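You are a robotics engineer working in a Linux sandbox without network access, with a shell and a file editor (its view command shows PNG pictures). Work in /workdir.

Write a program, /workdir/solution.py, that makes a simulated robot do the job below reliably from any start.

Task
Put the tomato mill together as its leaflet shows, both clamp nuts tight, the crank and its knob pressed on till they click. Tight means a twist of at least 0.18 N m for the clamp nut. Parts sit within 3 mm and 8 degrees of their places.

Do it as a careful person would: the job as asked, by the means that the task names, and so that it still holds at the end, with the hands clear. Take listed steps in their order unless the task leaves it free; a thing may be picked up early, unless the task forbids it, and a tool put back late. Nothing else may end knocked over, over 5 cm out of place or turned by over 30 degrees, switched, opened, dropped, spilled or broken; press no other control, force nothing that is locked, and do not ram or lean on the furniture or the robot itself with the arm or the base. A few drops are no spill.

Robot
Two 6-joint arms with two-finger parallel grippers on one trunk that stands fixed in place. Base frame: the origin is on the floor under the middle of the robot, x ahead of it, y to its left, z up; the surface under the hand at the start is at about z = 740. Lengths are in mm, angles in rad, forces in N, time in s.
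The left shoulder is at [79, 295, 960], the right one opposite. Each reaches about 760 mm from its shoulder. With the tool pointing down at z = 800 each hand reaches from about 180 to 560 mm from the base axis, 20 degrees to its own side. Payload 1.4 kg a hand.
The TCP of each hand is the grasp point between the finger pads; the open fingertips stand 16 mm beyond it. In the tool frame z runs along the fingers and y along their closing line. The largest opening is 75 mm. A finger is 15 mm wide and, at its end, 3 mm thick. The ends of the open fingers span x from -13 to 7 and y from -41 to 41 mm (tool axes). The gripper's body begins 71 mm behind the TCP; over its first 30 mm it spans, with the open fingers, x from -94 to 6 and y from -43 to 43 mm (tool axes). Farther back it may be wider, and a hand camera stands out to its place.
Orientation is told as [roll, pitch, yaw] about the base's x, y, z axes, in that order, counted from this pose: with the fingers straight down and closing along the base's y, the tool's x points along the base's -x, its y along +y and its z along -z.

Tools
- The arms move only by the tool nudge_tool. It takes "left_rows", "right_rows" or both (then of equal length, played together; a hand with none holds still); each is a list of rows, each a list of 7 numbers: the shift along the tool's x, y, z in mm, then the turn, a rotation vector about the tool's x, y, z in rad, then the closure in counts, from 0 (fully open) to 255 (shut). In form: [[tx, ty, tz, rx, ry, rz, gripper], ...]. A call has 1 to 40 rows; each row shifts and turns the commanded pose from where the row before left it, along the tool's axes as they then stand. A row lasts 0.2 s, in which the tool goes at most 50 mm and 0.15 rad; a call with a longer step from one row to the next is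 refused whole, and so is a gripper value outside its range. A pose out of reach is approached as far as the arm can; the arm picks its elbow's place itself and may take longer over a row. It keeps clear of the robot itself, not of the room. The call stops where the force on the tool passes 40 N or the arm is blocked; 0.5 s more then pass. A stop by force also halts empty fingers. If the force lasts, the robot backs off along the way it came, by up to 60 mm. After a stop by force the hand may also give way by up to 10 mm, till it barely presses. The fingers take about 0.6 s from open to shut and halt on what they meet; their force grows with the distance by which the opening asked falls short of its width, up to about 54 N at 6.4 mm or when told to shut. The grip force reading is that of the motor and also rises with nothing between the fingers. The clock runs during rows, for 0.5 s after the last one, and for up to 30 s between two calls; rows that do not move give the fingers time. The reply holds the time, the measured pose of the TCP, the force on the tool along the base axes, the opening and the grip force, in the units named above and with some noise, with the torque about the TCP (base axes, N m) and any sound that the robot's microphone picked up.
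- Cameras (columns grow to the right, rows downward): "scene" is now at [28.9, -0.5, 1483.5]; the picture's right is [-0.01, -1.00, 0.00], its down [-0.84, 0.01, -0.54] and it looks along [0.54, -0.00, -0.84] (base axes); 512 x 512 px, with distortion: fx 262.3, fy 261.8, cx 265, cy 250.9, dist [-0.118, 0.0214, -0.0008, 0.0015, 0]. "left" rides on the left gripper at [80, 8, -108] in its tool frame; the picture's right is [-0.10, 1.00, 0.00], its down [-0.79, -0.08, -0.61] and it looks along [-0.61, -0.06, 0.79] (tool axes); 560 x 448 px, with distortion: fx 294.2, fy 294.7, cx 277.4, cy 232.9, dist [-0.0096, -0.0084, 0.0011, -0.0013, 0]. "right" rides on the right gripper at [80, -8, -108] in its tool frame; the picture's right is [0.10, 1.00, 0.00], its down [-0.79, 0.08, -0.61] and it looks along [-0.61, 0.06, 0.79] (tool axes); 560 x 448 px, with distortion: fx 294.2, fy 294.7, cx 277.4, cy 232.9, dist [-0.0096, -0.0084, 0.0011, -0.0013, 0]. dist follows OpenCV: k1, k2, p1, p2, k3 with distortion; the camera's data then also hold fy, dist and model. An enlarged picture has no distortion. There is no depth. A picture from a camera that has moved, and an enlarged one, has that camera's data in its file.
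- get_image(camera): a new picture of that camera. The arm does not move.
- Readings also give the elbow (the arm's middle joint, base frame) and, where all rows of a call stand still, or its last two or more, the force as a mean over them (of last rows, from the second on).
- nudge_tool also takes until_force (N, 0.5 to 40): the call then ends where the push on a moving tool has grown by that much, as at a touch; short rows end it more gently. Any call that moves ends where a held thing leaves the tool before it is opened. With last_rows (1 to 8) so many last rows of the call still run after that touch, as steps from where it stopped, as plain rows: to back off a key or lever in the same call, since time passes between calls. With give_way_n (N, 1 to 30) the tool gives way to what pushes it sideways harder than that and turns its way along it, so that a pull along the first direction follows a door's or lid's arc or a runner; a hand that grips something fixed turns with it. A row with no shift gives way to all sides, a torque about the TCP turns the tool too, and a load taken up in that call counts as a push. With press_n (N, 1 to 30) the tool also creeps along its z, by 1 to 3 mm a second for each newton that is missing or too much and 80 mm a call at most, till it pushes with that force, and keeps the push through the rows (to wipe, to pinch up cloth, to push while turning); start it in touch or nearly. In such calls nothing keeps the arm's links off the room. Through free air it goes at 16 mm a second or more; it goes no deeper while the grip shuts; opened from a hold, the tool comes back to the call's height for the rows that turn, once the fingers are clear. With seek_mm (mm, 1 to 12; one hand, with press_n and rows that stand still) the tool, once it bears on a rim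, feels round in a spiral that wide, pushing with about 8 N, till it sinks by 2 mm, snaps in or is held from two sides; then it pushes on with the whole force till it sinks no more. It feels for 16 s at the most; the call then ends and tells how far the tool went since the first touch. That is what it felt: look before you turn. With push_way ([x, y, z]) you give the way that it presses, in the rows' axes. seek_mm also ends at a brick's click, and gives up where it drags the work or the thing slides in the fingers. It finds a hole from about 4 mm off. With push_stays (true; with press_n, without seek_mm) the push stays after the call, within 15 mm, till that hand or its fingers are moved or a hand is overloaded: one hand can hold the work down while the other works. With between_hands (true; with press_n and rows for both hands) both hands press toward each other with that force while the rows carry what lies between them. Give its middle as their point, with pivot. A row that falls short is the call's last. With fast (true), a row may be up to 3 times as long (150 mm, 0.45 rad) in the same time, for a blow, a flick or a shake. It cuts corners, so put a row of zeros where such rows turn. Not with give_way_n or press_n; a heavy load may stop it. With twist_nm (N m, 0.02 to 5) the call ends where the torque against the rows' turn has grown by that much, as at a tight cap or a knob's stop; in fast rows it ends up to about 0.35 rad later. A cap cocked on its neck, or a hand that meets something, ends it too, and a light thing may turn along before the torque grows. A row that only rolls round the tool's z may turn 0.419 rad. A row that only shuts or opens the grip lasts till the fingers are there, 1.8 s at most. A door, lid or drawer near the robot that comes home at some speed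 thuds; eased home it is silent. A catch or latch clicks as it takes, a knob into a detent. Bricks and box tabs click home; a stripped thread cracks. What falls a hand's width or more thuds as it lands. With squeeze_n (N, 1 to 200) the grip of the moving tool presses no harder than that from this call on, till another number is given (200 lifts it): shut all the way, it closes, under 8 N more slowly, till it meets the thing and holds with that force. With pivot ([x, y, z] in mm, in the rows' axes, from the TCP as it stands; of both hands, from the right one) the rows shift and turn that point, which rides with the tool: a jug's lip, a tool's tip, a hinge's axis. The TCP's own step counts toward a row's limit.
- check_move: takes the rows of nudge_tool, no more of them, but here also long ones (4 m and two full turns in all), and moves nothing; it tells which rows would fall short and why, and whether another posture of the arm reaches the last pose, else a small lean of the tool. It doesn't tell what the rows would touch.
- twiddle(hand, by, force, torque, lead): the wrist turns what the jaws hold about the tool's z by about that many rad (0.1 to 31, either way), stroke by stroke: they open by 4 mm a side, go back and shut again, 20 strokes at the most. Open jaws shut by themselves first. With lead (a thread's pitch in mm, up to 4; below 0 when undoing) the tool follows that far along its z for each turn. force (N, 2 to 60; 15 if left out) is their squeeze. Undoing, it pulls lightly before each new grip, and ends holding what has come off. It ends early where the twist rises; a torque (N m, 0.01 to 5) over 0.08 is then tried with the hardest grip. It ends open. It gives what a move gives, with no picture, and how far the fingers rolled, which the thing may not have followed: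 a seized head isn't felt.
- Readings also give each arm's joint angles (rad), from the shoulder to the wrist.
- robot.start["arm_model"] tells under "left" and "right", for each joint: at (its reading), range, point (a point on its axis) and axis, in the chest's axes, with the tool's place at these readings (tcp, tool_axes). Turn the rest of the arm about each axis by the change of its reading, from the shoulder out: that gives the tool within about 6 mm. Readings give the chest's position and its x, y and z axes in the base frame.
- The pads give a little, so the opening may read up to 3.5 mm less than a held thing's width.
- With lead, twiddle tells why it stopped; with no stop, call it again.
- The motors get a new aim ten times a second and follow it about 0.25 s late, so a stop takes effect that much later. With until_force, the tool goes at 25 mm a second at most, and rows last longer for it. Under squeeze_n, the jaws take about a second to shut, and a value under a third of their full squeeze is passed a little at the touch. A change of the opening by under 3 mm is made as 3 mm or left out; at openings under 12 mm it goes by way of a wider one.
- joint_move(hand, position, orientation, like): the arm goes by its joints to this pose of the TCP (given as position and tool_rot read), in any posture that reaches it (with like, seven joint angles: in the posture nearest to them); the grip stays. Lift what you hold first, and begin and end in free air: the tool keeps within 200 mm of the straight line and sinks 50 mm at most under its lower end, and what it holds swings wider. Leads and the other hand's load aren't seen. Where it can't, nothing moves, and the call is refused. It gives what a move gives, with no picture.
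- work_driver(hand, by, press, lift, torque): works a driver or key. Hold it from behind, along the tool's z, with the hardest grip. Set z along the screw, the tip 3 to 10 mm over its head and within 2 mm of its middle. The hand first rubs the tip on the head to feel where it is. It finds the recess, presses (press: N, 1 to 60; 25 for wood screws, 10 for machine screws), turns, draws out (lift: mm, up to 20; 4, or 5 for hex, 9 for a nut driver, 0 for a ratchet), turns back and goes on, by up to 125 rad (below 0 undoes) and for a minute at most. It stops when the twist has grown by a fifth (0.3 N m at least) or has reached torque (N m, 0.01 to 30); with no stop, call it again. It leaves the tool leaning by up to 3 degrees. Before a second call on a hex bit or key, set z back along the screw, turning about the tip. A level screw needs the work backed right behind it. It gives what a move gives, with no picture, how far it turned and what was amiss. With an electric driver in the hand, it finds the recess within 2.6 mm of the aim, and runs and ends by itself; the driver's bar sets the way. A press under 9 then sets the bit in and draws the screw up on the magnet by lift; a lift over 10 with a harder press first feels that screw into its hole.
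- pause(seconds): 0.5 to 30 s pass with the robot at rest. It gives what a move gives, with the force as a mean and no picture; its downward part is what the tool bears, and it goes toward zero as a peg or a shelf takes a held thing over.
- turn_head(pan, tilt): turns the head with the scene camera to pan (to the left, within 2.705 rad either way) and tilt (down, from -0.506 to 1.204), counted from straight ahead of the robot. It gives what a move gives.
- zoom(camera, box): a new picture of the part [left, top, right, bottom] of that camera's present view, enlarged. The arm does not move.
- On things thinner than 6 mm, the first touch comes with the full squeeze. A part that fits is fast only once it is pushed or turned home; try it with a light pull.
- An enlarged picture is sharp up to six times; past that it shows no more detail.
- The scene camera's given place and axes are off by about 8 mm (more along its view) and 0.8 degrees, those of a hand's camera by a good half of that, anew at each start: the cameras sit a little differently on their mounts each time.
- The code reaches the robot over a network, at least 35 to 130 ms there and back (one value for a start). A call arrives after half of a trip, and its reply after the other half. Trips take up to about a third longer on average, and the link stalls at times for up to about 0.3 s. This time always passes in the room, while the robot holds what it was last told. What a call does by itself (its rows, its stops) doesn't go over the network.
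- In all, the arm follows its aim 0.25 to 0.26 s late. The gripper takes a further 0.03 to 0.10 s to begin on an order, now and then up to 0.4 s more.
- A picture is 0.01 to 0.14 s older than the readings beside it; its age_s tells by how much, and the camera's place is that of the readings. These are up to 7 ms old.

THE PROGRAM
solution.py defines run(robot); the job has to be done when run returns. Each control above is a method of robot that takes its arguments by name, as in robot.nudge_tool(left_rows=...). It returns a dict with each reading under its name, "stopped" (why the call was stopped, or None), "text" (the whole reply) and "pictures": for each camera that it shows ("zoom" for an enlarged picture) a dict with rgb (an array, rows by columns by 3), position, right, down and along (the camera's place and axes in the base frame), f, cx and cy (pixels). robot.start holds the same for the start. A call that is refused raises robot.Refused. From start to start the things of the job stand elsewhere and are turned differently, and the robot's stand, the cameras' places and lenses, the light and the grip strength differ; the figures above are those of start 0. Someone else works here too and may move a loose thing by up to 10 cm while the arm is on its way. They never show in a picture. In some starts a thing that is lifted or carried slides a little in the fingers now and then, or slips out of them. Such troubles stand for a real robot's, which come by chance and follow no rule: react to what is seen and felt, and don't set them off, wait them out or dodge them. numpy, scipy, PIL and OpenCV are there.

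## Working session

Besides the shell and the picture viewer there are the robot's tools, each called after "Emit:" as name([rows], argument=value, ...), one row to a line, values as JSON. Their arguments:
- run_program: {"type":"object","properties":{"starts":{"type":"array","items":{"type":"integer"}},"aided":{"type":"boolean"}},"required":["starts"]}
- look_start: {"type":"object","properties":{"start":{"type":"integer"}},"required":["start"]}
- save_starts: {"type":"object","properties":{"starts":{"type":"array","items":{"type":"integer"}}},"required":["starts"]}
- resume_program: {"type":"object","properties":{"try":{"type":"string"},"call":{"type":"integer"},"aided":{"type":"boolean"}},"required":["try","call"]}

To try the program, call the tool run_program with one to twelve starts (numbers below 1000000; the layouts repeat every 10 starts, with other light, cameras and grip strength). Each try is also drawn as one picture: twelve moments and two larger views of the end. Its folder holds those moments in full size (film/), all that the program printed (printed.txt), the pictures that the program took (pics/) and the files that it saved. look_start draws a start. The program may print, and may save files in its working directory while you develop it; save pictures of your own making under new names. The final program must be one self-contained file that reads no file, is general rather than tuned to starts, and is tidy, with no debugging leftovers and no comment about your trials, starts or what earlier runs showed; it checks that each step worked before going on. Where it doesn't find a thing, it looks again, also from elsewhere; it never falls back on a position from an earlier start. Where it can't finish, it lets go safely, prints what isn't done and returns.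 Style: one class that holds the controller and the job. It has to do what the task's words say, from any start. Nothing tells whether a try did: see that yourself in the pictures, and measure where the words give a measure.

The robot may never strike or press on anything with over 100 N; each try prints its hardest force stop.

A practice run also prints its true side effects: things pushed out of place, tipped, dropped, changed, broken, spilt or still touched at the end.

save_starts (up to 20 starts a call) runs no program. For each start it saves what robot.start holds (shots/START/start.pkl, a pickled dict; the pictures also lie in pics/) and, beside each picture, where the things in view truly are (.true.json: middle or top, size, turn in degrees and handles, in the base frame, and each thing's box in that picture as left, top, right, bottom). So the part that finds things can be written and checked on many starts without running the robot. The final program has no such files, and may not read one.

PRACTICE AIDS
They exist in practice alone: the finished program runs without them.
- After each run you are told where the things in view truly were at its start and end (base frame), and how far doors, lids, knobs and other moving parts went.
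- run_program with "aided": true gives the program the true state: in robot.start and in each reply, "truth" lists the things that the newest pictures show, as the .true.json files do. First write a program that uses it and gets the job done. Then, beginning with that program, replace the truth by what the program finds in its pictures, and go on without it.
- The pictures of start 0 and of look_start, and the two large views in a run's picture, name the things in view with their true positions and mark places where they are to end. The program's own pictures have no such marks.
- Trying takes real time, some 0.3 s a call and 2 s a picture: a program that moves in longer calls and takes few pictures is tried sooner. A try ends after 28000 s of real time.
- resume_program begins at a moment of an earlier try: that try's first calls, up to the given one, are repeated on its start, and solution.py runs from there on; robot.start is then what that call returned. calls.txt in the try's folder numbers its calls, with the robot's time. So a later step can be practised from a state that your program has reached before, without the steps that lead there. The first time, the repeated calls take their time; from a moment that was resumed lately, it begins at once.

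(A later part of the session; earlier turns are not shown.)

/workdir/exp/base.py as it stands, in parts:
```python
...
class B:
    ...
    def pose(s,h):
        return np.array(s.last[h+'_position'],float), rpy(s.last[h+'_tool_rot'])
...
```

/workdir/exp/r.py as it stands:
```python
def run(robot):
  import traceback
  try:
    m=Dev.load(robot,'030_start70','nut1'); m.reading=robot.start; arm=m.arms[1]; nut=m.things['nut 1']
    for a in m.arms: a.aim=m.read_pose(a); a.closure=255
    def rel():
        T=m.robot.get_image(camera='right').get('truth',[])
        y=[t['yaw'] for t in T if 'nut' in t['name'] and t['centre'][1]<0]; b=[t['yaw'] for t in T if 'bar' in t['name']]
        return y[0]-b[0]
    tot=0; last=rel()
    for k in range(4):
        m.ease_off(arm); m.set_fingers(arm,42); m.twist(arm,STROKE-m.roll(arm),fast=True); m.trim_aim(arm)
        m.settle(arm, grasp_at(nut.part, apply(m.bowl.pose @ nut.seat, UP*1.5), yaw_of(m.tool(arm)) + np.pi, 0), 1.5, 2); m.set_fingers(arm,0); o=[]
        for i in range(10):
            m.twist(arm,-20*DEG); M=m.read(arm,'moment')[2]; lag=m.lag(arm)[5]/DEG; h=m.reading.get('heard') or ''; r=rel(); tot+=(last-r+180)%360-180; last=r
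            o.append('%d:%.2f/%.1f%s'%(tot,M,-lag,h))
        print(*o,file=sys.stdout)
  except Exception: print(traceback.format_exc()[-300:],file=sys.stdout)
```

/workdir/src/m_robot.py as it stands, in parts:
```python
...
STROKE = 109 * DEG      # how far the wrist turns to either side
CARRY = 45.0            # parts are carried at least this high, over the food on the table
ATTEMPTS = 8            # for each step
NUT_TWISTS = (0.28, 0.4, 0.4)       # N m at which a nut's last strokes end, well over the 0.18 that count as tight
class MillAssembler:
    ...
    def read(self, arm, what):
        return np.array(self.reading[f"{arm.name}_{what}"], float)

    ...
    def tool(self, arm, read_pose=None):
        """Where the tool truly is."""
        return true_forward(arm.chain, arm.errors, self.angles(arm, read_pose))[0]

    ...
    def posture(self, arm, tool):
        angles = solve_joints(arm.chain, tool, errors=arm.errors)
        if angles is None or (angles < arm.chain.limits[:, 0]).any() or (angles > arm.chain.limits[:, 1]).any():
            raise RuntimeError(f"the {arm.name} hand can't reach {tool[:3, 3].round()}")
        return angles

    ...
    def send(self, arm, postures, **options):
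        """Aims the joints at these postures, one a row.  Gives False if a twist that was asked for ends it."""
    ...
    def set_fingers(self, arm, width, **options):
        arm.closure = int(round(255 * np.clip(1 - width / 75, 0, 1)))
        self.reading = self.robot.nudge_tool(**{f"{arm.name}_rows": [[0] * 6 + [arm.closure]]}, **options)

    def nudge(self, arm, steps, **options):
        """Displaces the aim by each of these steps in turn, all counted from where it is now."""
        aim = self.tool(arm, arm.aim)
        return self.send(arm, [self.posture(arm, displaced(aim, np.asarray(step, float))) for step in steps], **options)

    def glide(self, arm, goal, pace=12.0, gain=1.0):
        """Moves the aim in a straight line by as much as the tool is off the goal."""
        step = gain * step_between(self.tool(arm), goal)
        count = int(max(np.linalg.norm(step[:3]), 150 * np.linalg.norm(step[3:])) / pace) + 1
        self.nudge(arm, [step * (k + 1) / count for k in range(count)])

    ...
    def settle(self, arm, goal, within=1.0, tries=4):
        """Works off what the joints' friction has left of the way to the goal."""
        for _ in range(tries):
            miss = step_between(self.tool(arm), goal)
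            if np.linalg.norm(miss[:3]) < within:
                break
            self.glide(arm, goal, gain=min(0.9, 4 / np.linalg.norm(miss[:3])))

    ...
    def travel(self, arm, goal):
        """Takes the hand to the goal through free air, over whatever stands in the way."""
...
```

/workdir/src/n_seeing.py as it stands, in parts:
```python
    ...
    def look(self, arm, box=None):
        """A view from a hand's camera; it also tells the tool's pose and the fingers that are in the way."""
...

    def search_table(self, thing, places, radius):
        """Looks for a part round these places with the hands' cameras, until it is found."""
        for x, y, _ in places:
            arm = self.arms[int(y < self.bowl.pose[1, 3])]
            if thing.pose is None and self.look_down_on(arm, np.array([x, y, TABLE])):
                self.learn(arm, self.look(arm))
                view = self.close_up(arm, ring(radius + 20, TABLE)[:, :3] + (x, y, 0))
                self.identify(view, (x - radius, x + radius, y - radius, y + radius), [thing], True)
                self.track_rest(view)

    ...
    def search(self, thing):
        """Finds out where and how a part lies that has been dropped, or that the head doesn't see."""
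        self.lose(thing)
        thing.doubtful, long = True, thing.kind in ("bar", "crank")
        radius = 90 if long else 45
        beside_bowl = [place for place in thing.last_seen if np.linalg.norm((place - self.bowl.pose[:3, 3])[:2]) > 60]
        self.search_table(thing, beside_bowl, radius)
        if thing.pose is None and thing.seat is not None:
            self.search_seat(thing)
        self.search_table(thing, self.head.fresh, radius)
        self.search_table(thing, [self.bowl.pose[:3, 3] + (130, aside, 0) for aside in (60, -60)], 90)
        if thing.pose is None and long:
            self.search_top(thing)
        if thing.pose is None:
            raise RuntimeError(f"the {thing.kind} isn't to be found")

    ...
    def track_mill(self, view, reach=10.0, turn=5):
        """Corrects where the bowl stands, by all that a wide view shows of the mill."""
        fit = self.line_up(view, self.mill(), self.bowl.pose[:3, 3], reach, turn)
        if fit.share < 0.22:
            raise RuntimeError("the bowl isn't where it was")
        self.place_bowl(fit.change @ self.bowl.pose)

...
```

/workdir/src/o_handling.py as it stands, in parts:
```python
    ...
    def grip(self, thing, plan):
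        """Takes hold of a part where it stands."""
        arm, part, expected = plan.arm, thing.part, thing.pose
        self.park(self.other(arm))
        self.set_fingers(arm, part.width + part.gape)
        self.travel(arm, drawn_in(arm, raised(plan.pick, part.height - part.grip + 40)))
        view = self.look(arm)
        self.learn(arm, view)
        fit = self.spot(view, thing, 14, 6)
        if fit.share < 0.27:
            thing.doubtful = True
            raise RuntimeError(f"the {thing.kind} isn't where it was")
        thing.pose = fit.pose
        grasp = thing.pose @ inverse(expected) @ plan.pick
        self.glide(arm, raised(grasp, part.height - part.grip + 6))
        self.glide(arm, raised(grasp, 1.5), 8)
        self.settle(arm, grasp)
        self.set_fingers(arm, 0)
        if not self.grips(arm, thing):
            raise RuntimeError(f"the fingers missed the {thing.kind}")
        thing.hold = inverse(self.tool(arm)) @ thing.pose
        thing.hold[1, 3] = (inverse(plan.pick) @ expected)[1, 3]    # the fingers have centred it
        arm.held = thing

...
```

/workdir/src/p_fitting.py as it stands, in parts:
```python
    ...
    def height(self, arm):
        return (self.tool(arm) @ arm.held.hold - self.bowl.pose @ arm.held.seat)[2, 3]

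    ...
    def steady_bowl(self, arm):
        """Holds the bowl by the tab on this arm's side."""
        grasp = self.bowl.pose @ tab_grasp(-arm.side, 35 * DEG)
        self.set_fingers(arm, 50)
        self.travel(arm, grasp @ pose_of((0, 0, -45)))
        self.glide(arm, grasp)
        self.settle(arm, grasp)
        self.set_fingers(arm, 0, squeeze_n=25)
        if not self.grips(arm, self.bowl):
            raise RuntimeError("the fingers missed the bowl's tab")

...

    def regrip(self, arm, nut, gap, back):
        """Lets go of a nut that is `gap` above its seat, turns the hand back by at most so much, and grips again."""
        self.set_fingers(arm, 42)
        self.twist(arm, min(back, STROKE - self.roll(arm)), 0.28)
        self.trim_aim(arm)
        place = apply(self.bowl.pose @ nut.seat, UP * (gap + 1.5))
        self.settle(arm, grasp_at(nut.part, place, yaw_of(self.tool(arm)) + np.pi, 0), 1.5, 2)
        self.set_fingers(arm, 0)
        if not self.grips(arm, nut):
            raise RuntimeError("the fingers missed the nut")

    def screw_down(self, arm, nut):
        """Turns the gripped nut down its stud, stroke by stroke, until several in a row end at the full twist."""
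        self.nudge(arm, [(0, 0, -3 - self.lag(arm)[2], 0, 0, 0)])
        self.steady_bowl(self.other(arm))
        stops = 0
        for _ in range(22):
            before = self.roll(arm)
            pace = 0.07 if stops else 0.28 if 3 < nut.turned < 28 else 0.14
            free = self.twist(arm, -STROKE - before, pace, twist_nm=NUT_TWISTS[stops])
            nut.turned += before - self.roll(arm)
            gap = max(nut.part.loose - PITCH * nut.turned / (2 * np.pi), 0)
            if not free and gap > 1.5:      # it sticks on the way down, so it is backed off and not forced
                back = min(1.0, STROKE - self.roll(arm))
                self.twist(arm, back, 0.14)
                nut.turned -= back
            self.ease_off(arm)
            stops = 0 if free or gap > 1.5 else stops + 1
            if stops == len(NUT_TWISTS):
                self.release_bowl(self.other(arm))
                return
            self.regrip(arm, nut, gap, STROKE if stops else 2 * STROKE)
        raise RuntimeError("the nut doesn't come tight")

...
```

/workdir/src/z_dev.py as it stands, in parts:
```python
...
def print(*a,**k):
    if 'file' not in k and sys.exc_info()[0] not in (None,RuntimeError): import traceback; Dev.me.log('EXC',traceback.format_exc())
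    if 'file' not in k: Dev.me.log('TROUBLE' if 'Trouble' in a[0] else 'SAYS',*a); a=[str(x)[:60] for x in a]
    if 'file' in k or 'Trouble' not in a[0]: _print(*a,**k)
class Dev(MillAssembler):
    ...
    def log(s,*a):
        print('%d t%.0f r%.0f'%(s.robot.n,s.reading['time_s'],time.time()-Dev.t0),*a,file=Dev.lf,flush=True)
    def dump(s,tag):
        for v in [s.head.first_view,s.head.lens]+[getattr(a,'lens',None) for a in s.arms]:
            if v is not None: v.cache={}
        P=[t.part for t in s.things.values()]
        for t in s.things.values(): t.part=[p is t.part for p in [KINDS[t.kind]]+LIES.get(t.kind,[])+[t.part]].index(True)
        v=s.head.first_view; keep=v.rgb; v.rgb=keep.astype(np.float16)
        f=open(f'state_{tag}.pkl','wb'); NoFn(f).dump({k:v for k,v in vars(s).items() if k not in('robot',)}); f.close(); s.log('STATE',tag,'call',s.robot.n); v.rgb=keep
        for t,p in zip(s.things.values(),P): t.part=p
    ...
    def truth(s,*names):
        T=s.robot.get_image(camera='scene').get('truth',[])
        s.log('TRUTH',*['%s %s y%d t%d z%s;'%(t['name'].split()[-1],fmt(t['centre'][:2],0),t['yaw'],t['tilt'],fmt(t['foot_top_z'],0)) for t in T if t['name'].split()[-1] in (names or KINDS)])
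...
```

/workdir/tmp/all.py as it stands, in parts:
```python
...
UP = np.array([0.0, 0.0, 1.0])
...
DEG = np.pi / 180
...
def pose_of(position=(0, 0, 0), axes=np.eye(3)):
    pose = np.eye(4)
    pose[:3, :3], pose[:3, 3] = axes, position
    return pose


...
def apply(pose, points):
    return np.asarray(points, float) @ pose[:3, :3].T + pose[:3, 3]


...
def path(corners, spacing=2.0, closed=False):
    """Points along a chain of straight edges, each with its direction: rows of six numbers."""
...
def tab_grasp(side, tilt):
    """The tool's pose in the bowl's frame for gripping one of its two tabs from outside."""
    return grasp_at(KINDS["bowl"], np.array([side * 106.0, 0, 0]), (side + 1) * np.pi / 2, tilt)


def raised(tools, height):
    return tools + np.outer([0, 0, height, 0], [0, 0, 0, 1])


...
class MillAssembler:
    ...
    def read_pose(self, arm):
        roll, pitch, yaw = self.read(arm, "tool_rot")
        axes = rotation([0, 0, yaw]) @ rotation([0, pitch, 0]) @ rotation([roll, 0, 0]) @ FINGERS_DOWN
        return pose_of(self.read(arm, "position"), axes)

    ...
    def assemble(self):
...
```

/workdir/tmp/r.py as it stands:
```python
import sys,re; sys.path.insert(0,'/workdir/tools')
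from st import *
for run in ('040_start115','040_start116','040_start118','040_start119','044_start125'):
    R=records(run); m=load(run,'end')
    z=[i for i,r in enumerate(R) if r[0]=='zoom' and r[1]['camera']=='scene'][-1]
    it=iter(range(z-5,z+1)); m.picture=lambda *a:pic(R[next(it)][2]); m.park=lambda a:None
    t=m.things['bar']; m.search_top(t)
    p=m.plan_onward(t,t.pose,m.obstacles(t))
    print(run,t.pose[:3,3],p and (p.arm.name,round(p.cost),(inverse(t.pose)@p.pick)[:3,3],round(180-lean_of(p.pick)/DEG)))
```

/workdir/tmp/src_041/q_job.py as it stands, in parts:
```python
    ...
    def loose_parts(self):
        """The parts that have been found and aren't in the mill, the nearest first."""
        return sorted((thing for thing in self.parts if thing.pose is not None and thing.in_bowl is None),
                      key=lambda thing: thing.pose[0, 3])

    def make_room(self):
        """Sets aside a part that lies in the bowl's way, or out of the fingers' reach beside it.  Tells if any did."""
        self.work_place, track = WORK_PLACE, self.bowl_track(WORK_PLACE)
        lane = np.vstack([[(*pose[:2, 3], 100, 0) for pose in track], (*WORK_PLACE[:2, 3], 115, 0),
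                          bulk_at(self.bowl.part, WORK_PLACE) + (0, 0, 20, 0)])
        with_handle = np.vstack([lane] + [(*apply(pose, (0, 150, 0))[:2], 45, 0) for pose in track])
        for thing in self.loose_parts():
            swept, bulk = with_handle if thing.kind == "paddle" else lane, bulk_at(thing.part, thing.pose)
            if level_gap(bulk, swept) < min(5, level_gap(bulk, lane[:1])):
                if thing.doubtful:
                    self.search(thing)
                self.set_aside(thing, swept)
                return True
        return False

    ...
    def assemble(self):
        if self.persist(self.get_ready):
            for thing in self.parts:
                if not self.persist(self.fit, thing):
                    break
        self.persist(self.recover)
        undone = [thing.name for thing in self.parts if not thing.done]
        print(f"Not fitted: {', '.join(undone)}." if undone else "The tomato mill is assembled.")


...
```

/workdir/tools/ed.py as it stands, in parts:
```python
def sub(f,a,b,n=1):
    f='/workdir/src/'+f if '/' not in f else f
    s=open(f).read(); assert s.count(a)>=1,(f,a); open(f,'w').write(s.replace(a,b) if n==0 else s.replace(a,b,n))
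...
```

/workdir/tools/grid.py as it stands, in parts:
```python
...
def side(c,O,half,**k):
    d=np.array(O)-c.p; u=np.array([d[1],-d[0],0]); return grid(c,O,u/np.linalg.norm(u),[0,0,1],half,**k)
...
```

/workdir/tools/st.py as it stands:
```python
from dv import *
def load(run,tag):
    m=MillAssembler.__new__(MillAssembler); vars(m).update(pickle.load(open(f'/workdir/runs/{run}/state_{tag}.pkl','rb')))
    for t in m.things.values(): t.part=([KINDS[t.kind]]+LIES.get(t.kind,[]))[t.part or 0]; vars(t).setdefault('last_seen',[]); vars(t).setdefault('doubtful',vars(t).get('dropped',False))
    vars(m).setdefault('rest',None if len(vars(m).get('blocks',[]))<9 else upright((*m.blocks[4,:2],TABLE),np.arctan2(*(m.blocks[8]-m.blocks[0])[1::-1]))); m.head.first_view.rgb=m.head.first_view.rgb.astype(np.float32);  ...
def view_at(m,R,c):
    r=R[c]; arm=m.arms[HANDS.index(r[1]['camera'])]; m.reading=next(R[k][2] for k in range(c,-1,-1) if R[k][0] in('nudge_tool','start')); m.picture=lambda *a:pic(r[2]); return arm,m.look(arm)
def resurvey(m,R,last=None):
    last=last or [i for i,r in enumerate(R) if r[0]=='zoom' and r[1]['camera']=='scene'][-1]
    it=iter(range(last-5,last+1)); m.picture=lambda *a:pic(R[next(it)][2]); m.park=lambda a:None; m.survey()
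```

```bash
cd /workdir && cat src/z_dev.py; cat exp/full.py; cat exp/slip.py; cat build.sh
```

```text
def lean_of(pose):
    return np.arccos(np.clip(pose[2, 2], -1, 1))

import pickle, time, sys
np.set_printoptions(precision=2, suppress=True, linewidth=220)
class Recorder:
    def __init__(s, robot):
        s.r=robot; s.start=robot.start; s.Refused=robot.Refused; s.f=open('rec.pkl','wb'); s.n=0; s.put('start',{},robot.start)
    def put(s,name,kw,rep):
        rep=dict(rep); rep['pictures']={k:dict(v,rgb=cv2.imencode('.png',np.asarray(v['rgb']),[cv2.IMWRITE_PNG_COMPRESSION,1])[1]) for k,v in rep.get('pictures',{}).items()}
        pickle.dump((name,kw,rep),s.f); s.f.flush()
    def __getattr__(s,name):
        def call(**kw):
            rep=getattr(s.r,name)(**kw); s.n+=1; s.put(name,kw,rep); s.last=rep; return rep
        return call
class NoFn(pickle.Pickler):
    def reducer_override(s,o): return (int,()) if getattr(o,'__name__','')=='<lambda>' else NotImplemented
D6=np.array([1,1,1,57.3,57.3,57.3])
def fmt(v,p=1): return '['+' '.join('%.*f'%(p,x) for x in np.ravel(v))+']'
def ps(T): return 'None' if T is None else fmt(T[:3,3])+' y%.1f l%.1f'%(yaw_of(T)/DEG,lean_of(T)/DEG)
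_print=print
def print(*a,**k):
    if 'file' not in k and sys.exc_info()[0] not in (None,RuntimeError): import traceback; Dev.me.log('EXC',traceback.format_exc())
    if 'file' not in k: Dev.me.log('TROUBLE' if 'Trouble' in a[0] else 'SAYS',*a); a=[str(x)[:60] for x in a]
    if 'file' in k or 'Trouble' not in a[0]: _print(*a,**k)
class Dev(MillAssembler):
    def __init__(s,robot):
        s.attach(robot); super().__init__(s.robot)
    def attach(s,robot):
        s.robot=Recorder(robot); Dev.lf=open('log.txt','w'); Dev.ff=open('fits.pkl','wb'); Dev.me=s; Dev.t0=time.time()
    def log(s,*a):
        print('%d t%.0f r%.0f'%(s.robot.n,s.reading['time_s'],time.time()-Dev.t0),*a,file=Dev.lf,flush=True)
    def dump(s,tag):
        for v in [s.head.first_view,s.head.lens]+[getattr(a,'lens',None) for a in s.arms]:
            if v is not None: v.cache={}
        P=[t.part for t in s.things.values()]
        for t in s.things.values(): t.part=[p is t.part for p in [KINDS[t.kind]]+LIES.get(t.kind,[])+[t.part]].index(True)
        v=s.head.first_view; keep=v.rgb; v.rgb=keep.astype(np.float16)
        f=open(f'state_{tag}.pkl','wb'); NoFn(f).dump({k:v for k,v in vars(s).items() if k not in('robot',)}); f.close(); s.log('STATE',tag,'call',s.robot.n); v.rgb=keep
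        for t,p in zip(s.things.values(),P): t.part=p
    @classmethod
    def load(c,robot,run,tag):
        s=c.__new__(c); s.attach(robot); vars(s).update(pickle.load(open(f'/workdir/runs/{run}/state_{tag}.pkl','rb')))
        for t in s.things.values(): t.part=([KINDS[t.kind]]+LIES.get(t.kind,[]))[t.part or 0]; vars(t).setdefault('last_seen',[]); vars(t).setdefault('doubtful',vars(t).get('dropped',False)); vars(t).setdefault('catches',0)
        vars(s).setdefault('rest',None if len(vars(s).get('blocks',[]))<9 else upright((*s.blocks[4,:2],TABLE),np.arctan2(*(s.blocks[8]-s.blocks[0])[1::-1]))); s.head.first_view.rgb=s.head.first_view.rgb.astype(np.float32); return s
    def truth(s,*names):
        T=s.robot.get_image(camera='scene').get('truth',[])
        s.log('TRUTH',*['%s %s y%d t%d z%s;'%(t['name'].split()[-1],fmt(t['centre'][:2],0),t['yaw'],t['tilt'],fmt(t['foot_top_z'],0)) for t in T if t['name'].split()[-1] in (names or KINDS)])
    def state(s,arm,tag=''):
        T=s.tool(arm); A=s.tool(arm,arm.aim); r=s.reading
        extra={k:v for k,v in r.items() if not k.startswith(('left','right','chest','head')) and k not in('text','time_s','pictures','truth','arm_model') and v}
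        s.log(' ',tag,arm.name[0],ps(T@pose_of(axes=FINGERS_DOWN)),'lag',fmt(step_between(T,A)*D6),'F',fmt(s.read(arm,'ft_force')),'M',fmt(s.read(arm,'moment'),2),'Fm',fmt(r.get(arm.name+'_mean force',[])),'w',s.width(arm),extra or '')
    def send(s,arm,postures,**o):
        try: return super().send(arm,postures,**o)
        finally: s.state(arm,'mv%d'%len(postures))
    def set_fingers(s,arm,w,**o):
        super().set_fingers(arm,w,**o); s.state(arm,'grip')
    def look(s,arm,box=None):
        v=super().look(arm,box); v.call=s.robot.n; return v
    def survey(s,*a,**k):
        super().survey(*a,**k); s.log('SURVEY',*[f'{t.name} {ps(t.pose)};' for t in s.things.values()],'fresh',*[fmt(p[:2],0) for p in s.head.fresh])
    def identify(s,view,area,things,however=False):
        Dev.mute=True; super().identify(view,area,things,however); Dev.mute=False
        if however:
            t=things[0]; s.log('FOUND',t.name,fmt(area,0),ps(t.pose),'lie %.0f'%(lean_of(t.part.form.lie)/DEG),sorted(Dev.found,reverse=True)[:5])
            if t.pose is not None: refine(view,t.part.form,t.pose,[.01]*3+[0]*3)
        Dev.found.clear()
    mute=False; found=[]
    def learn(s,arm,view,*a):
        r=super().learn(arm,view,*a); x=s.sightings[-1] if r else None
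        s.log('  learn',r and (len(x.pixels),fmt(x.play*D6,2))); return r
    def pick(s,thing,plan):
        s.log('PICK',thing.name,plan.arm.name,ps(thing.pose),'tool',ps(plan.pick@pose_of(axes=FINGERS_DOWN)),'goal',ps(plan.goal),'cost %.1f'%plan.cost); return super().pick(thing,plan)
    def take_aim(s,arm):
        b=s.bowl.pose; super().take_aim(arm); s.log('  AIM change',fmt((s.bowl.pose-b)[:2,3],2),'height %.1f'%s.height(arm))
    def miss(s,arm):
        t=arm.held; return 'miss '+fmt(step_between(s.tool(arm)@t.hold,s.bowl.pose@t.seat)*D6)
    def sink(s,arm):
        super().sink(arm); s.log('  SUNK',arm.held.name,'height %.1f'%s.height(arm),s.miss(arm))
    def stir(s,arm):
        n=s.robot.n; r=super().stir(arm); s.log('  STIR',s.robot.n-n-1,r,'height %.1f'%s.height(arm)); return r
    def inspect(s,arm,t):
        super().inspect(arm,t)
        s.log('IN BOWL',t.name,ps(t.in_bowl),'seat',ps(t.seat),'turned %.1f'%t.turned)
    def head_view(s,p):
        v=super().head_view(p); v.call=s.robot.n; v.tool=None; return v
    def pull_bowl(s,g):
        s.log('PULL from',ps(s.bowl.pose)); super().pull_bowl(g); s.log('PULL to',ps(s.bowl.pose))
    def recover(s):
        s.truth(); s.dump('rec%d'%s.robot.n); super().recover()
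    def fit(s,t):
        if t.done: return
        super().fit(t); s.truth('bowl',t.kind); s.dump(t.name.replace(' ',''))
    def check_hold(s,arm,view,*a,**k):
        h=arm.held.hold; r=super().check_hold(arm,view,*a,**k); s.log('  hold change',fmt(step_between(h,arm.held.hold)*D6,2)); return r
_find=find
def find(view,name,part,area,height=TABLE):
    r=list(_find(view,name,part,area,height))
    if r: Dev.found.append((round(float(max(s for s,_ in r)),2),round(lean_of(part.form.lie)/DEG+height-TABLE)))
    return r
_refine=refine
def refine(view,form,pose,spread,covers=(),slack=1.0):
    r=_refine(view,form,pose,spread,covers,slack)
    name=next((k for k,p in KINDS.items() if p.form is form),None) or sys._getframe(2).f_code.co_name
    if not Dev.mute and hasattr(view,'call') and sys._getframe(1).f_code.co_name!='true_mount':
        px=project(view,outline(form,r.pose,view.pose[:3,3],covers)[0])
        pickle.dump(dict(call=view.call,name=name,px=px,pose=r.pose,cam=view.pose,share=r.share,by=sys._getframe(1).f_code.co_name,tool=view.tool,things={t.name:t.pose for t in Dev.me.things.values()}),Dev.ff); Dev.ff.flush()
        Dev.me.log('  fit',name,ps(r.pose),'share %.2f n%d'%(r.share,r.count))
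    return r
def run(robot):
    import traceback
    m=Dev(robot)
    try: m.assemble()
    except Exception: m.log(traceback.format_exc()); print('EXC',traceback.format_exc()[-150:])
    m.truth(); m.dump('end')
import traceback
class Slip(Dev):
    todo={'bar':2,'crank':2,'knob':1,'bush':1}
    armed=False
    def pick(s,t,plan):
        super().pick(t,plan)
        if Slip.todo.get(t.kind) and t.part.righted is None and np.linalg.norm(s.bowl.pose[:2,3]-(400,0))<30:
            Slip.todo[t.kind]-=1; Slip.armed=True
    def send(s,arm,postures,**o):
        if not (Slip.armed and arm.held): return super().send(arm,postures,**o)
        Slip.armed=False; k=int(Slip.rng.integers(1,max(2,min(8,len(postures)//2)))); real=s.robot.nudge_tool; key=arm.name+'_rows'; w=arm.held.part.width
        def cut(**kw):
            rows=kw[key][:k+2]
            for r in rows[k-1:]: r[6]=int(255*(1-(w+6)/75))
            return real(**{key:rows})
        s.robot.nudge_tool=cut
        try: super().send(arm,postures[:30],**o)
        finally: del s.robot.nudge_tool
        arm.aim=s.read_pose(arm); s.set_fingers(arm,0); raise RuntimeError('the held thing left the tool')
    def screw_down(s,arm,nut):
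        nut.turned=max(nut.turned,0.1); s.twist(arm,-1.0,0.14); nut.seat=raised(nut.seat,6)
def run(robot):
    m=Slip(robot); Slip.rng=np.random.default_rng(int(robot.start['left_position'][0]*10))
    try: m.assemble()
    except Exception: m.log(traceback.format_exc()); print('EXC',traceback.format_exc()[-90:])
    m.truth(); m.dump('end')
#!/bin/sh
# ./build.sh            -> final solution.py ; ./build.sh exp/x.py -> dev build
cd /workdir
if [ -z "$1" ]; then cat src/[a-y]_*.py > solution.py; else cat src/[a-y]_*.py src/z_dev.py "$@" > solution.py; fi
python3 -m py_compile solution.py && wc -l solution.py
```

```bash
cd /workdir && grep -n "def fresh_spots" -A22 src/d_finding.py; cat tools/ed.py; cat exp/quick.py; cat exp/cont.py; wc -l src/*.py
```

```text
80:def fresh_spots(before, now, obstacles):
81-    """Places of the table where something lies that wasn't there before, and that is none of the obstacles."""
82-    old, new = (np.log(sample(blurred(view.rgb, 1.5), project(view, MAP_POINTS)) + 20) for view in (before, now))
83-    sharp = np.hypot(*np.gradient(new, axis=(0, 1))).max(2) > 0.04
84-    within = ((MAP_POINTS[..., :2] > SEARCH_AREA[::2]) & (MAP_POINTS[..., :2] < SEARCH_AREA[1::2])).all(2)
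85-    fresh = cv2.dilate((sharp & within & (np.abs(new - old).max(2) > 0.15)).astype(np.float32), np.ones((3, 3)))
86-    fresh, spots = blurred(fresh * (1 - behind(now, obstacles)), 7), []
87-    while fresh.max() > 0.2 and len(spots) < 6:
88-        i, j = np.unravel_index(fresh.argmax(), fresh.shape)
89-        spots.append(MAP_POINTS[i, j])
90-        cv2.circle(fresh, (int(j), int(i)), 45, 0, -1)
91-    return spots
92-
93-
94-def along_handle(view, pose):
95-    """The bowl's pose, turned so that its y axis points along the red handle."""
96-    def stands_out(turned):
97-        left, middle, right = redness(sample(view.rgb, project(view, apply(turned, lines)))).mean(1)
98-        return middle - max(left, right)
99-
100-    lines = np.array([path([(x, 115, 108), (x, 180, 108)])[:, :3] for x in (-14, 0, 14)])
101-    return max((upright(pose[:3, 3], yaw * DEG) for yaw in range(360)), key=stands_out)
def sub(f,a,b,n=1):
    f='/workdir/src/'+f if '/' not in f else f
    s=open(f).read(); assert s.count(a)>=1,(f,a); open(f,'w').write(s.replace(a,b) if n==0 else s.replace(a,b,n))
def between(f,a,b,new):
    f='/workdir/src/'+f if '/' not in f else f
    s=open(f).read(); i=s.index(a); j=s.index(b,i) if b else len(s); open(f,'w').write(s[:i]+new+s[j:])
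class Quick(Dev):
    def screw_down(s,arm,nut):
        nut.turned=max(nut.turned,0.1); s.twist(arm,-1.0,0.14); nut.seat=raised(nut.seat,6)
def run(robot):
    import traceback
    m=Quick(robot)
    try: m.assemble()
    except Exception: m.log(traceback.format_exc()); print('EXC',traceback.format_exc()[-90:])
    m.truth(); m.dump('end')
import traceback
def cont(robot,run,tag,cls=Dev):
    m=cls.load(robot,run,tag)
    try:
        m.recover(); m.survey(); cls.get_ready=lambda s:None; m.assemble()
    except Exception: m.log(traceback.format_exc()); print('EXC',traceback.format_exc()[-150:])
    m.truth(); m.dump('end')
   247 src/a_geometry.py
   201 src/b_edges.py
   177 src/c_parts.py
   101 src/d_finding.py
   124 src/e_calibration.py
   106 src/f_planning.py
   175 src/m_robot.py
   241 src/n_seeing.py
   229 src/o_handling.py
   215 src/p_fitting.py
   151 src/q_job.py
   110 src/z_dev.py
  2077 total
```

```bash
cd /workdir && cp -r src tmp/src_045 && cat > tmp/e.py <<'EOF'
import sys; sys.path.insert(0,'tools')
from ed import *
sub('n_seeing.py','''    def search_table(self, thing, places, radius):
        """Looks for a part round these places with the hands' cameras, until it is found."""
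''','''    def search_table(self, thing, places, widely=False):
        """Looks for a part round these places with the hands' cameras, until it is found."""
        radius = 90 if widely or thing.kind in LONG_KINDS else 45
''')
sub('n_seeing.py','''        thing.doubtful, long = True, thing.kind in ("bar", "crank")
        radius = 90 if long else 45
''','''        thing.doubtful = True
''')
sub('n_seeing.py','self.search_table(thing, beside_bowl, radius)','self.search_table(thing, beside_bowl)')
sub('n_seeing.py','self.search_table(thing, self.head.fresh, radius)','self.search_table(thing, self.head.fresh)')
sub('n_seeing.py','for aside in (60, -60)], 90)','for aside in (60, -60)], widely=True)')
sub('n_seeing.py','if thing.pose is None and long:','if thing.pose is None and thing.kind in LONG_KINDS:')
sub('m_robot.py','ATTEMPTS = 8 ','LONG_KINDS = ("bar", "crank")\nATTEMPTS = 8 ')
sub('q_job.py','''        for thing in self.loose_parts():
            swept,''','''        for thing in self.parts:
            if thing.last_seen:     # the head misses a part that has toppled, and the bowl mustn't run over it
                self.search_table(thing, thing.last_seen + self.head.fresh)
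        for thing in self.loose_parts():
            swept,''')
sub('p_fitting.py','''        """Holds the bowl by the tab on this arm's side."""
        grasp = self.bowl.pose @ tab_grasp(-arm.side, 35 * DEG)
        self.set_fingers(arm, 50)
        self.travel(arm, grasp @ pose_of((0, 0, -45)))
        self.glide(arm, grasp)
        self.settle(arm, grasp)
''','''        """Holds the bowl by the tab on this arm's side."""
        grasp = tab_grasp(-arm.side, 35 * DEG)
        self.set_fingers(arm, 50)
        self.travel(arm, self.bowl.pose @ grasp @ pose_of((0, 0, -45)))
        self.track_mill(self.look(arm), 15, 8)
        self.glide(arm, self.bowl.pose @ grasp @ pose_of((0, 0, -35)))
        self.glide(arm, self.bowl.pose @ grasp)
        self.settle(arm, self.bowl.pose @ grasp)
''')
sub('p_fitting.py','''    def regrip(self, arm, nut, gap, back):
        """Lets go of a nut that is `gap` above its seat, turns the hand back by at most so much, and grips again."""''',
'''    def regrip(self, arm, nut, place, back):
        """Lets go of the nut, turns the hand back by at most so much, and grips it again at this place."""''')
sub('p_fitting.py','''        place = apply(self.bowl.pose @ nut.seat, UP * (gap + 1.5))
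''','')
sub('p_fitting.py','''        stops = 0
        for _ in range(22):''','''        seat, stops = (self.tool(arm) @ nut.hold)[:3, 3] - UP * self.height(arm), 0
        for _ in range(22):''')
sub('p_fitting.py','self.regrip(arm, nut, gap, STROKE','self.regrip(arm, nut, seat + UP * (gap + 1.5), STROKE')
sub('p_fitting.py','''        self.nudge(arm, [(0, 0, -3 - self.lag(arm)[2], 0, 0, 0)])
''','''        self.send(arm, [self.posture(arm, raised(self.tool(arm), -3))])
''')
EOF
grep -n "def nothing" src/*.py; python3 - <<'EOF'
# how far is the nut from the planned seat, and how is it tilted, when screwing begins?
import glob,re
rows=[]
for f in sorted(glob.glob('/workdir/runs/04[25]_*/log.txt')+glob.glob('/workdir/runs/039_*/log.txt')):
    L=open(f).read().split('\n')
    for i,l in enumerate(L):
        m=re.search(r'SUNK nut \d height (\S+) miss \[(.*)\]',l)
        if m and float(m.group(1))<9:
            lag=re.search(r'lag \[([^\]]*)\]',L[i-1]).group(1)
            rows.append([float(x) for x in m.group(2).split()]+[float(x) for x in lag.split()])
import numpy as np
np.set_printoptions(precision=2,suppress=True,linewidth=200)
r=np.array(rows); print(len(r)); print('mean',r.mean(0)); print('std',r.std(0)); print('max',abs(r).max(0))
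print(np.sort(np.hypot(r[:,0],r[:,1]))[-10:])
EOF
```

```text
51
mean [-0.1   0.03 -5.82  0.01  0.09  0.06  0.01 -0.07 -8.33 -0.04  0.15  0.19]
std [0.89 0.91 0.52 0.25 0.22 0.19 1.6  1.54 0.58 0.36 0.34 0.25]
max [4.8 3.3 7.3 1.1 0.7 0.7 6.8 4.9 9.1 0.9 0.9 1. ]
[0.94 1.12 1.3  1.34 1.43 1.79 2.06 3.1  3.26 5.82]
```

```bash
cd /workdir && python3 tmp/e.py
cat > exp/early.py <<'EOF'
import traceback
class Early(Dev):
    # drops the first two parts that are set aside before the bowl is pulled; full job otherwise
    todo=2; armed=False; gone=set()
    def pick(s,t,plan):
        super().pick(t,plan)
        if Early.todo and t.kind in ('bush','knob','nut','crank') and t.name not in Early.gone and t.part.righted is None and np.linalg.norm(s.bowl.pose[:2,3]-(400,0))>30:
            Early.todo-=1; Early.armed=True; Early.gone.add(t.name)
    def send(s,arm,postures,**o):
        if not (Early.armed and arm.held): return super().send(arm,postures,**o)
        Early.armed=False; k=int(Early.rng.integers(1,max(2,min(8,len(postures)//2)))); real=s.robot.nudge_tool; key=arm.name+'_rows'; w=arm.held.part.width
        def cut(**kw):
            rows=kw[key][:k+2]
            for r in rows[k-1:]: r[6]=int(255*(1-(w+6)/75))
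            return real(**{key:rows})
        s.robot.nudge_tool=cut
        try: super().send(arm,postures[:30],**o)
        finally: del s.robot.nudge_tool
        arm.aim=s.read_pose(arm); s.set_fingers(arm,0); raise RuntimeError('the held thing left the tool')
def run(robot):
    m=Early(robot); Early.rng=np.random.default_rng(int(robot.start['left_position'][0]*10))
    try: m.assemble()
    except Exception: m.log(traceback.format_exc()); print('EXC',traceback.format_exc()[-90:])
    m.truth(); m.dump('end')
EOF
echo "def run(robot): cont(robot,'045_start141','rec91')" > exp/r.py; ls runs/045_start141/*.pkl; ./build.sh exp/cont.py exp/r.py
```

```text
runs/045_start141/fits.pkl
runs/045_start141/rec.pkl
runs/045_start141/state_bar.pkl
runs/045_start141/state_disc.pkl
runs/045_start141/state_end.pkl
runs/045_start141/state_paddle.pkl
runs/045_start141/state_rec239.pkl
runs/045_start141/state_rec276.pkl
runs/045_start141/state_rec317.pkl
runs/045_start141/state_rec358.pkl
runs/045_start141/state_rec399.pkl
runs/045_start141/state_rec440.pkl
runs/045_start141/state_rec481.pkl
runs/045_start141/state_rec522.pkl
runs/045_start141/state_rec91.pkl
2090 solution.py
```

Emit:
resume_program(try="045_start141", call=91, aided=true)

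```text
start 141: the program ran to its end; ended at 1196 s after 658 calls; force stops 0; side effects: none; picture: runs/046_start141/film.png
truly, at the start (base frame, mm): tomato mill bowl middle [565.0, -22.0, 805.0], turned -88.0 degrees; sieve disc middle [353.0, -139.0, 751.0], turned 116.0 degrees; mill paddle middle [538.0, -247.0, 789.0], turned 84.0 degrees; bridge bar middle [568.0, -344.0, 754.0], turned 7.0 degrees; bearing bush middle [405.0, -15.0, 748.0], turned -21.0 degrees; clamp nut middle [655.0, 172.0, 747.0], turned 141.0 degrees; clamp nut middle [446.0, 154.0, 747.0], turned -166.0 degrees; mill crank middle [354.0, 222.0, 753.0], turned 169.0 degrees; crank knob middle [359.0, 104.0, 760.0], turned 58.0 degrees; mozzarella slice middle [460.0, 342.0, 754.0], turned 90.0 degrees; mozzarella slice middle [457.0, 278.0, 754.0], turned -90.0 degrees; tomato half middle [526.0, 342.0, 756.0], turned 127.0 degrees; pizza base middle [557.0, 565.0, 761.0], turned -90.0 degrees; sausage slice middle [523.0, 278.0, 754.0], turned -53.0 degrees; round board middle [557.0, 565.0, 746.0], turned 90.0 degrees; prep board middle [557.0, 310.0, 744.0], turned -90.0 degrees
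truly, at the end (base frame, mm): tomato mill bowl middle [444.0, 7.0, 805.0], turned 179.0 degrees; sieve disc middle [393.0, 8.0, 794.0], turned 165.0 degrees; mill paddle middle [393.0, 8.0, 834.0], turned 176.0 degrees; bridge bar middle [393.0, 7.0, 855.0], turned 89.0 degrees; bearing bush middle [393.0, 8.0, 858.0], turned -129.0 degrees; clamp nut middle [392.0, -89.0, 865.0], turned -43.0 degrees; clamp nut middle [395.0, 105.0, 865.0], turned 18.0 degrees; mill crank middle [366.0, 9.0, 883.0], turned 177.0 degrees; crank knob middle [337.0, 11.0, 896.0], turned -3.0 degrees; mozzarella slice middle [463.0, 348.0, 754.0], turned 90.0 degrees; mozzarella slice middle [457.0, 278.0, 754.0], turned -90.0 degrees; tomato half middle [526.0, 342.0, 756.0], turned 127.0 degrees; sausage slice middle [523.0, 278.0, 754.0], turned -53.0 degrees; pizza base middle [557.0, 565.0, 761.0], turned -90.0 degrees; round board middle [557.0, 565.0, 746.0], turned 90.0 degrees; wooden rest middle [568.0, -344.0, 746.0], turned 7.0 degrees
The tomato mill is assembled.
```

```bash
cd /workdir && tools/t 046; W=200 tools/l 046 | grep "PICK\|FOUND\|PULL" ; W=200 tools/l 046 | grep -B3 -A8 "fit track_mill" | grep -A9 "l3[45]\.[0-9] lag" | cut -c1-150 | head -50
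```

```text
046_start141 | 19 bushL | 47 PULL | 59 discR -0 ok | 91 paddleR -0 ok | 126 barR -0 ok | 170 bushL !!179 SLIP!! | 194 bushL | 214 bushL | 237 bushL !!240 the bush isn't where it was.!! | 255 bushL 19 s1+ 1 ok | 290 nutL | 305 nutL 6 T T T ok 40.5 | 428 nutL | 445 nutR 5 T T T ok 40.6 | 569 crankL 1 snap ok | 610 knobR 1 snap ok END t1196 r2181
15 t207 FOUND bush [361 451 -63 27] [414.7 14.2 740.0] y63.5 l0.0 lie 90 [(0.82, 90)]
19 t212 FOUND bush [370 460 -31 59] [416.3 15.7 740.0] y64.0 l0.0 lie 90 [(0.88, 90)]
19 t212 PICK bush left [416.3 15.7 740.0] y64.0 l0.0 tool [416.3 15.7 758.5] y64.0 l0.0 goal [340.0 380.0 740.0] y64.0 l0.0 cost 13.7
47 t268 FOUND bush [296 386 336 426] [340.4 380.8 740.0] y63.9 l0.0 lie 90 [(0.82, 90)]
47 t268 PULL from [566.3 -75.1 740.7] y1.4 l0.0
59 t294 PULL to [398.6 3.5 740.7] y-88.6 l0.0
59 t294 PICK disc right [338.3 -239.6 740.0] y90.0 l0.0 tool [337.0 -239.8 766.1] y10.0 l15.0 goal [398.6 3.5 783.7] y121.4 l0.0 cost 6.4
91 t331 PICK paddle right [537.8 -248.9 740.0] y84.5 l0.0 tool [537.1 -248.6 818.9] y-25.5 l10.0 goal [398.9 3.6 786.7] y-179.9 l0.0 cost 6.0
126 t370 PICK bar right [568.1 -346.5 752.0] y6.8 l0.0 tool [566.8 -346.6 764.1] y6.8 l15.0 goal [398.9 3.4 853.2] y91.2 l0.0 cost 9.6
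170 t419 FOUND bush [295 385 336 426] [340.4 381.3 740.0] y64.0 l0.0 lie 90 [(0.83, 90)]
170 t419 PICK bush left [340.4 381.3 740.0] y64.0 l0.0 tool [340.4 381.3 758.5] y64.0 l0.0 goal [360.0 300.0 740.0] y64.0 l0.0 cost 6.1
194 t487 FOUND bush [312 402 254 344] [333.4 306.1 740.0] y102.2 l0.0 lie 90 [(0.9, 90)]
194 t487 PICK bush left [333.4 306.1 740.0] y102.2 l0.0 tool [333.4 306.1 758.5] y-77.8 l0.0 goal [360.0 380.0 740.0] y142.2 l0.0 cost 8.7
214 t516 FOUND bush [315 405 335 425] [360.7 378.6 740.0] y142.4 l0.0 lie 90 [(0.91, 90)]
214 t516 PICK bush left [360.7 378.6 740.0] y142.4 l0.0 tool [356.7 381.7 759.3] y-37.6 l35.0 goal [351.8 385.5 750.3] y142.4 l70.0 cost 27.6
237 t548 FOUND bush [308 398 341 431] [366.0 374.9 740.0] y90.0 l0.0 lie 0 [(1.08, 0), (0.68, 62)]
237 t548 PICK bush left [366.0 374.9 740.0] y90.0 l0.0 tool [364.8 374.7 767.1] y10.0 l15.0 goal [399.4 2.2 850.2] y41.8 l0.0 cost 6.0
255 t580 FOUND bush [242 332 285 375] [287.3 329.1 740.0] y90.0 l0.0 lie 0 [(1.1, 0)]
255 t580 PICK bush left [287.3 329.1 740.0] y90.0 l0.0 tool [287.0 328.4 766.9] y70.0 l10.0 goal [399.3 2.3 850.2] y-18.1 l0.0 cost 16.2
290 t624 PICK nut 1 left [447.8 152.4 740.0] y103.7 l0.0 tool [447.8 152.4 759.5] y-6.3 l0.0 goal [340.0 320.0 740.0] y113.7 l0.0 cost 0.2
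305 t646 PICK nut 1 left [341.1 320.5 740.0] y113.8 l0.0 tool [341.1 320.5 759.5] y3.8 l0.0 goal [396.1 100.1 858.2] y82.0 l0.0 cost 12.8
428 t841 PICK nut 2 left [657.7 170.1 740.0] y95.3 l0.0 tool [652.8 171.3 760.3] y-14.7 l35.0 goal [360.0 -200.0 740.0] y65.3 l0.0 cost 19.0
445 t874 PICK nut 2 right [362.8 -203.3 740.0] y65.5 l0.0 tool [362.8 -203.3 759.5] y15.5 l0.0 goal [397.2 -89.3 858.2] y80.4 l0.0 cost 13.0
569 t1085 PICK crank left [382.8 215.1 740.0] y168.9 l0.0 tool [381.7 215.8 765.1] y-31.1 l15.0 goal [394.3 6.2 869.7] y177.0 l0.0 cost 6.7
610 t1134 PICK knob right [259.9 139.6 740.0] y90.0 l0.0 tool [259.6 138.9 777.9] y70.0 l10.0 goal [338.8 11.0 875.7] y69.2 l0.0 cost 6.0
333 t678 mv21 r [402.7 -135.4 903.7] y91.5 l35.4 lag [-0.4 1.2 -5.3] F [-1.5 -1.3 -1.3] Fm [] w 50.5 
334 t678 fit track_mill [398.3 1.4 740.7] y0.7 l0.0 share 0.38 n741
335 t679 mv2 r [403.7 -129.0 890.1] y92.3 l35.3 lag [-0.9 0.5 -1.8] F [0.5 0.0 0.4] Fm [] w 50.5 
336 t681 mv3 r [401.0 -107.6 862.9] y92.6 l35.1 lag [0.5 -1.5 -3.1] F [0.6 -0.5 0.9] Fm [] w 50.5 
337 t682 mv1 r [402.6 -109.4 861.9] y92.4 l34.9 lag [0.2 -1.6 -3.4] F [1.6 0.8 1.5] Fm [] w 50.5 
338 t684 grip r [402.1 -109.9 859.4] y92.4 l34.7 lag [0.7 -1.1 -0.9] F [-0.7 -0.4 0.5] Fm [-0.4 0.1 -0.0] w 27.7 
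339 t687 mv14 l [398.3 99.4 881.9] y-138.7 l1.1 lag [-0.8 0.0 -2.5] F [-1.3 1.4 2.8] Fm [] w 26.7 
340 t688 mv1 l [398.5 100.1 882.0] y-138.6 l1.1 lag [-0.2 -0.6 -0.2] F [-2.3 0.1 -0.8] Fm [] w 26.7 
341 t689 grip l [398.3 99.2 882.2] y-138.6 l1.1 lag [0.0 0.2 -0.3] F [-0.2 0.8 0.3] Fm [-0.0 0.4 -0.1] w 41.6 
342 t692 mv14 l [398.6 98.4 881.9] y77.7 l1.0 lag [-0.3 1.1 -0.0] F [0.6 -0.6 0.1] Fm [] w 41.6 
--
424 t838 grip l [395.1 101.6 879.2] y44.1 l0.7 lag [-0.3 0.3 0.2] F [1.8 -0.8 -1.1] Fm [1.2 -0.4 0.1] w 41.6 
425 t840 mv3 l [393.0 102.1 903.1] y43.9 l1.2 lag [1.5 0.2 3.0] F [-3.8 1.9 -0.9] Fm [] w 41.6 
426 t841 mv2 l [391.9 103.1 913.3] y44.4 l1.8 lag [1.1 -1.0 4.7] F [-0.9 0.1 -0.4] Fm [] w 41.6 
427 t841 fit track_mill [396.5 7.7 740.7] y-1.7 l0.0 share 0.49 n637
--
472 t915 mv20 l [396.0 149.4 899.9] y-88.8 l35.1 lag [-1.2 -3.3 -1.5] F [-2.2 0.8 -0.6] Fm [] w 50.5 
473 t915 fit track_mill [395.4 9.0 740.7] y-1.2 l0.0 share 0.34 n831
474 t916 mv2 l [393.9 139.8 890.0] y-90.2 l34.8 lag [1.1 -1.6 -1.3] F [-0.1 0.8 1.1] Fm [] w 50.5 
475 t918 mv3 l [399.1 118.6 861.9] y-90.7 l35.4 lag [-1.8 -0.1 -1.6] F [0.5 -0.3 0.5] Fm [] w 50.5 
476 t918 mv1 l [396.5 119.4 859.7] y-90.5 l35.1 lag [-1.9 0.5 0.2] F [1.1 -0.2 0.2] Fm [] w 50.5 
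477 t919 mv1 l [394.9 121.1 859.3] y-89.8 l34.9 lag [-0.7 -0.6 2.3] F [0.9 0.3 0.9] Fm [] w 50.5 
478 t920 mv1 l [395.0 118.7 861.5] y-90.3 l35.0 lag [0.3 0.9 2.1] F [3.2 0.2 0.5] Fm [] w 50.5 
479 t921 mv1 l [394.8 119.1 861.6] y-90.6 l35.0 lag [1.4 1.8 2.1] F [-2.7 0.7 -0.2] Fm [] w 50.5 
480 t927 grip l [396.2 120.1 863.2] y-90.8 l34.8 lag [0.0 0.8 0.5] F [1.0 -0.1 0.7] Fm [0.2 -0.1 0.4] w 28.1 
481 t930 mv14 r [395.9 -87.8 882.7] y-76.1 l0.4 lag [1.3 -0.5 -3.2] F [0.0 -0.6 2.5] Fm [] w 26.7 
--
565 t1083 grip r [393.7 -89.0 878.9] y89.7 l1.0 lag [0.2 0.9 0.6] F [1.0 1.1 -0.3] Fm [1.2 1.0 0.5] w 41.6 
566 t1084 mv3 r [393.0 -88.8 902.2] y89.3 l1.1 lag [1.1 1.5 4.4] F [-1.3 -0.7 -1.3] Fm [] w 41.6 
567 t1085 mv2 r [392.8 -90.4 913.8] y90.5 l1.5 lag [0.2 1.7 3.5] F [-0.8 0.0 -1.0] Fm [] w 41.6 
568 t1085 fit track_mill [394.3 6.2 740.7] y-0.4 l0.0 share 0.55 n642
568 t1085 fit nut [392.4 -91.2 858.2] y136.5 l0.0 share 0.49 n183
568 t1085 IN BOWL nut 2 [97.4 -0.6 117.5] y-132.7 l0.0 seat [97.5 -0.8 117.5] y170.0 l0.0 turned 40.6
569 t1085 TRUTH bowl [444 7] y179 t0 z[740 870]; nut [392 -89] y-43 t0 z[858 873]; nut [395 105] y18 t0 z[858 873];
--
571 t1092 grip l [397.4 145.1 895.4] y-91.3 l34.6 lag [0.2 0.5 4.8] F [-0.1 0.3 -0.3] Fm [-0.7 -0.1 -0.8] w 42.9 
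572 t1094 mv12 l [383.6 213.1 825.6] y-31.9 l15.9 lag [-1.9 2.7 -1.4] F [1.5 -1.1 0.0] Fm [] w 42.9 
--
580 t1102 grip l [382.7 216.4 763.9] y-30.9 l14.9 lag [0.7 1.4 2.7] F [0.0 0.2 -0.2] Fm [0.4 0.1 -0.0] w 21.1 
581 t1104 mv6 l [383.8 215.4 804.7] y-30.8 l14.9 lag [-1.1 1.0 4.1] F [1.4 0.0 -0.6] Fm [] w 21.1 
582 t1107 mv12 l [396.0 7.1 943.9] y-22.6 l15.2 lag [-2.5 -0.4 1.7] F [3.1 -2.3 0.7] Fm [] w 21.1 
583 t1107 fit track_mill [394.1 6.2 740.7] y-0.2 l0.0 share 0.48 n803
584 t1107 fit crank [5.2 0.0 23.7] y-20.8 l165.2 share 0.57 n186
584 t1107 hold change [-0.00 0.05 0.38 -0.24 -0.18 -0.01]
584 t1107 fit hover [394.0 6.8 883.7] y-0.0 l0.0 share 0.72 n36
```

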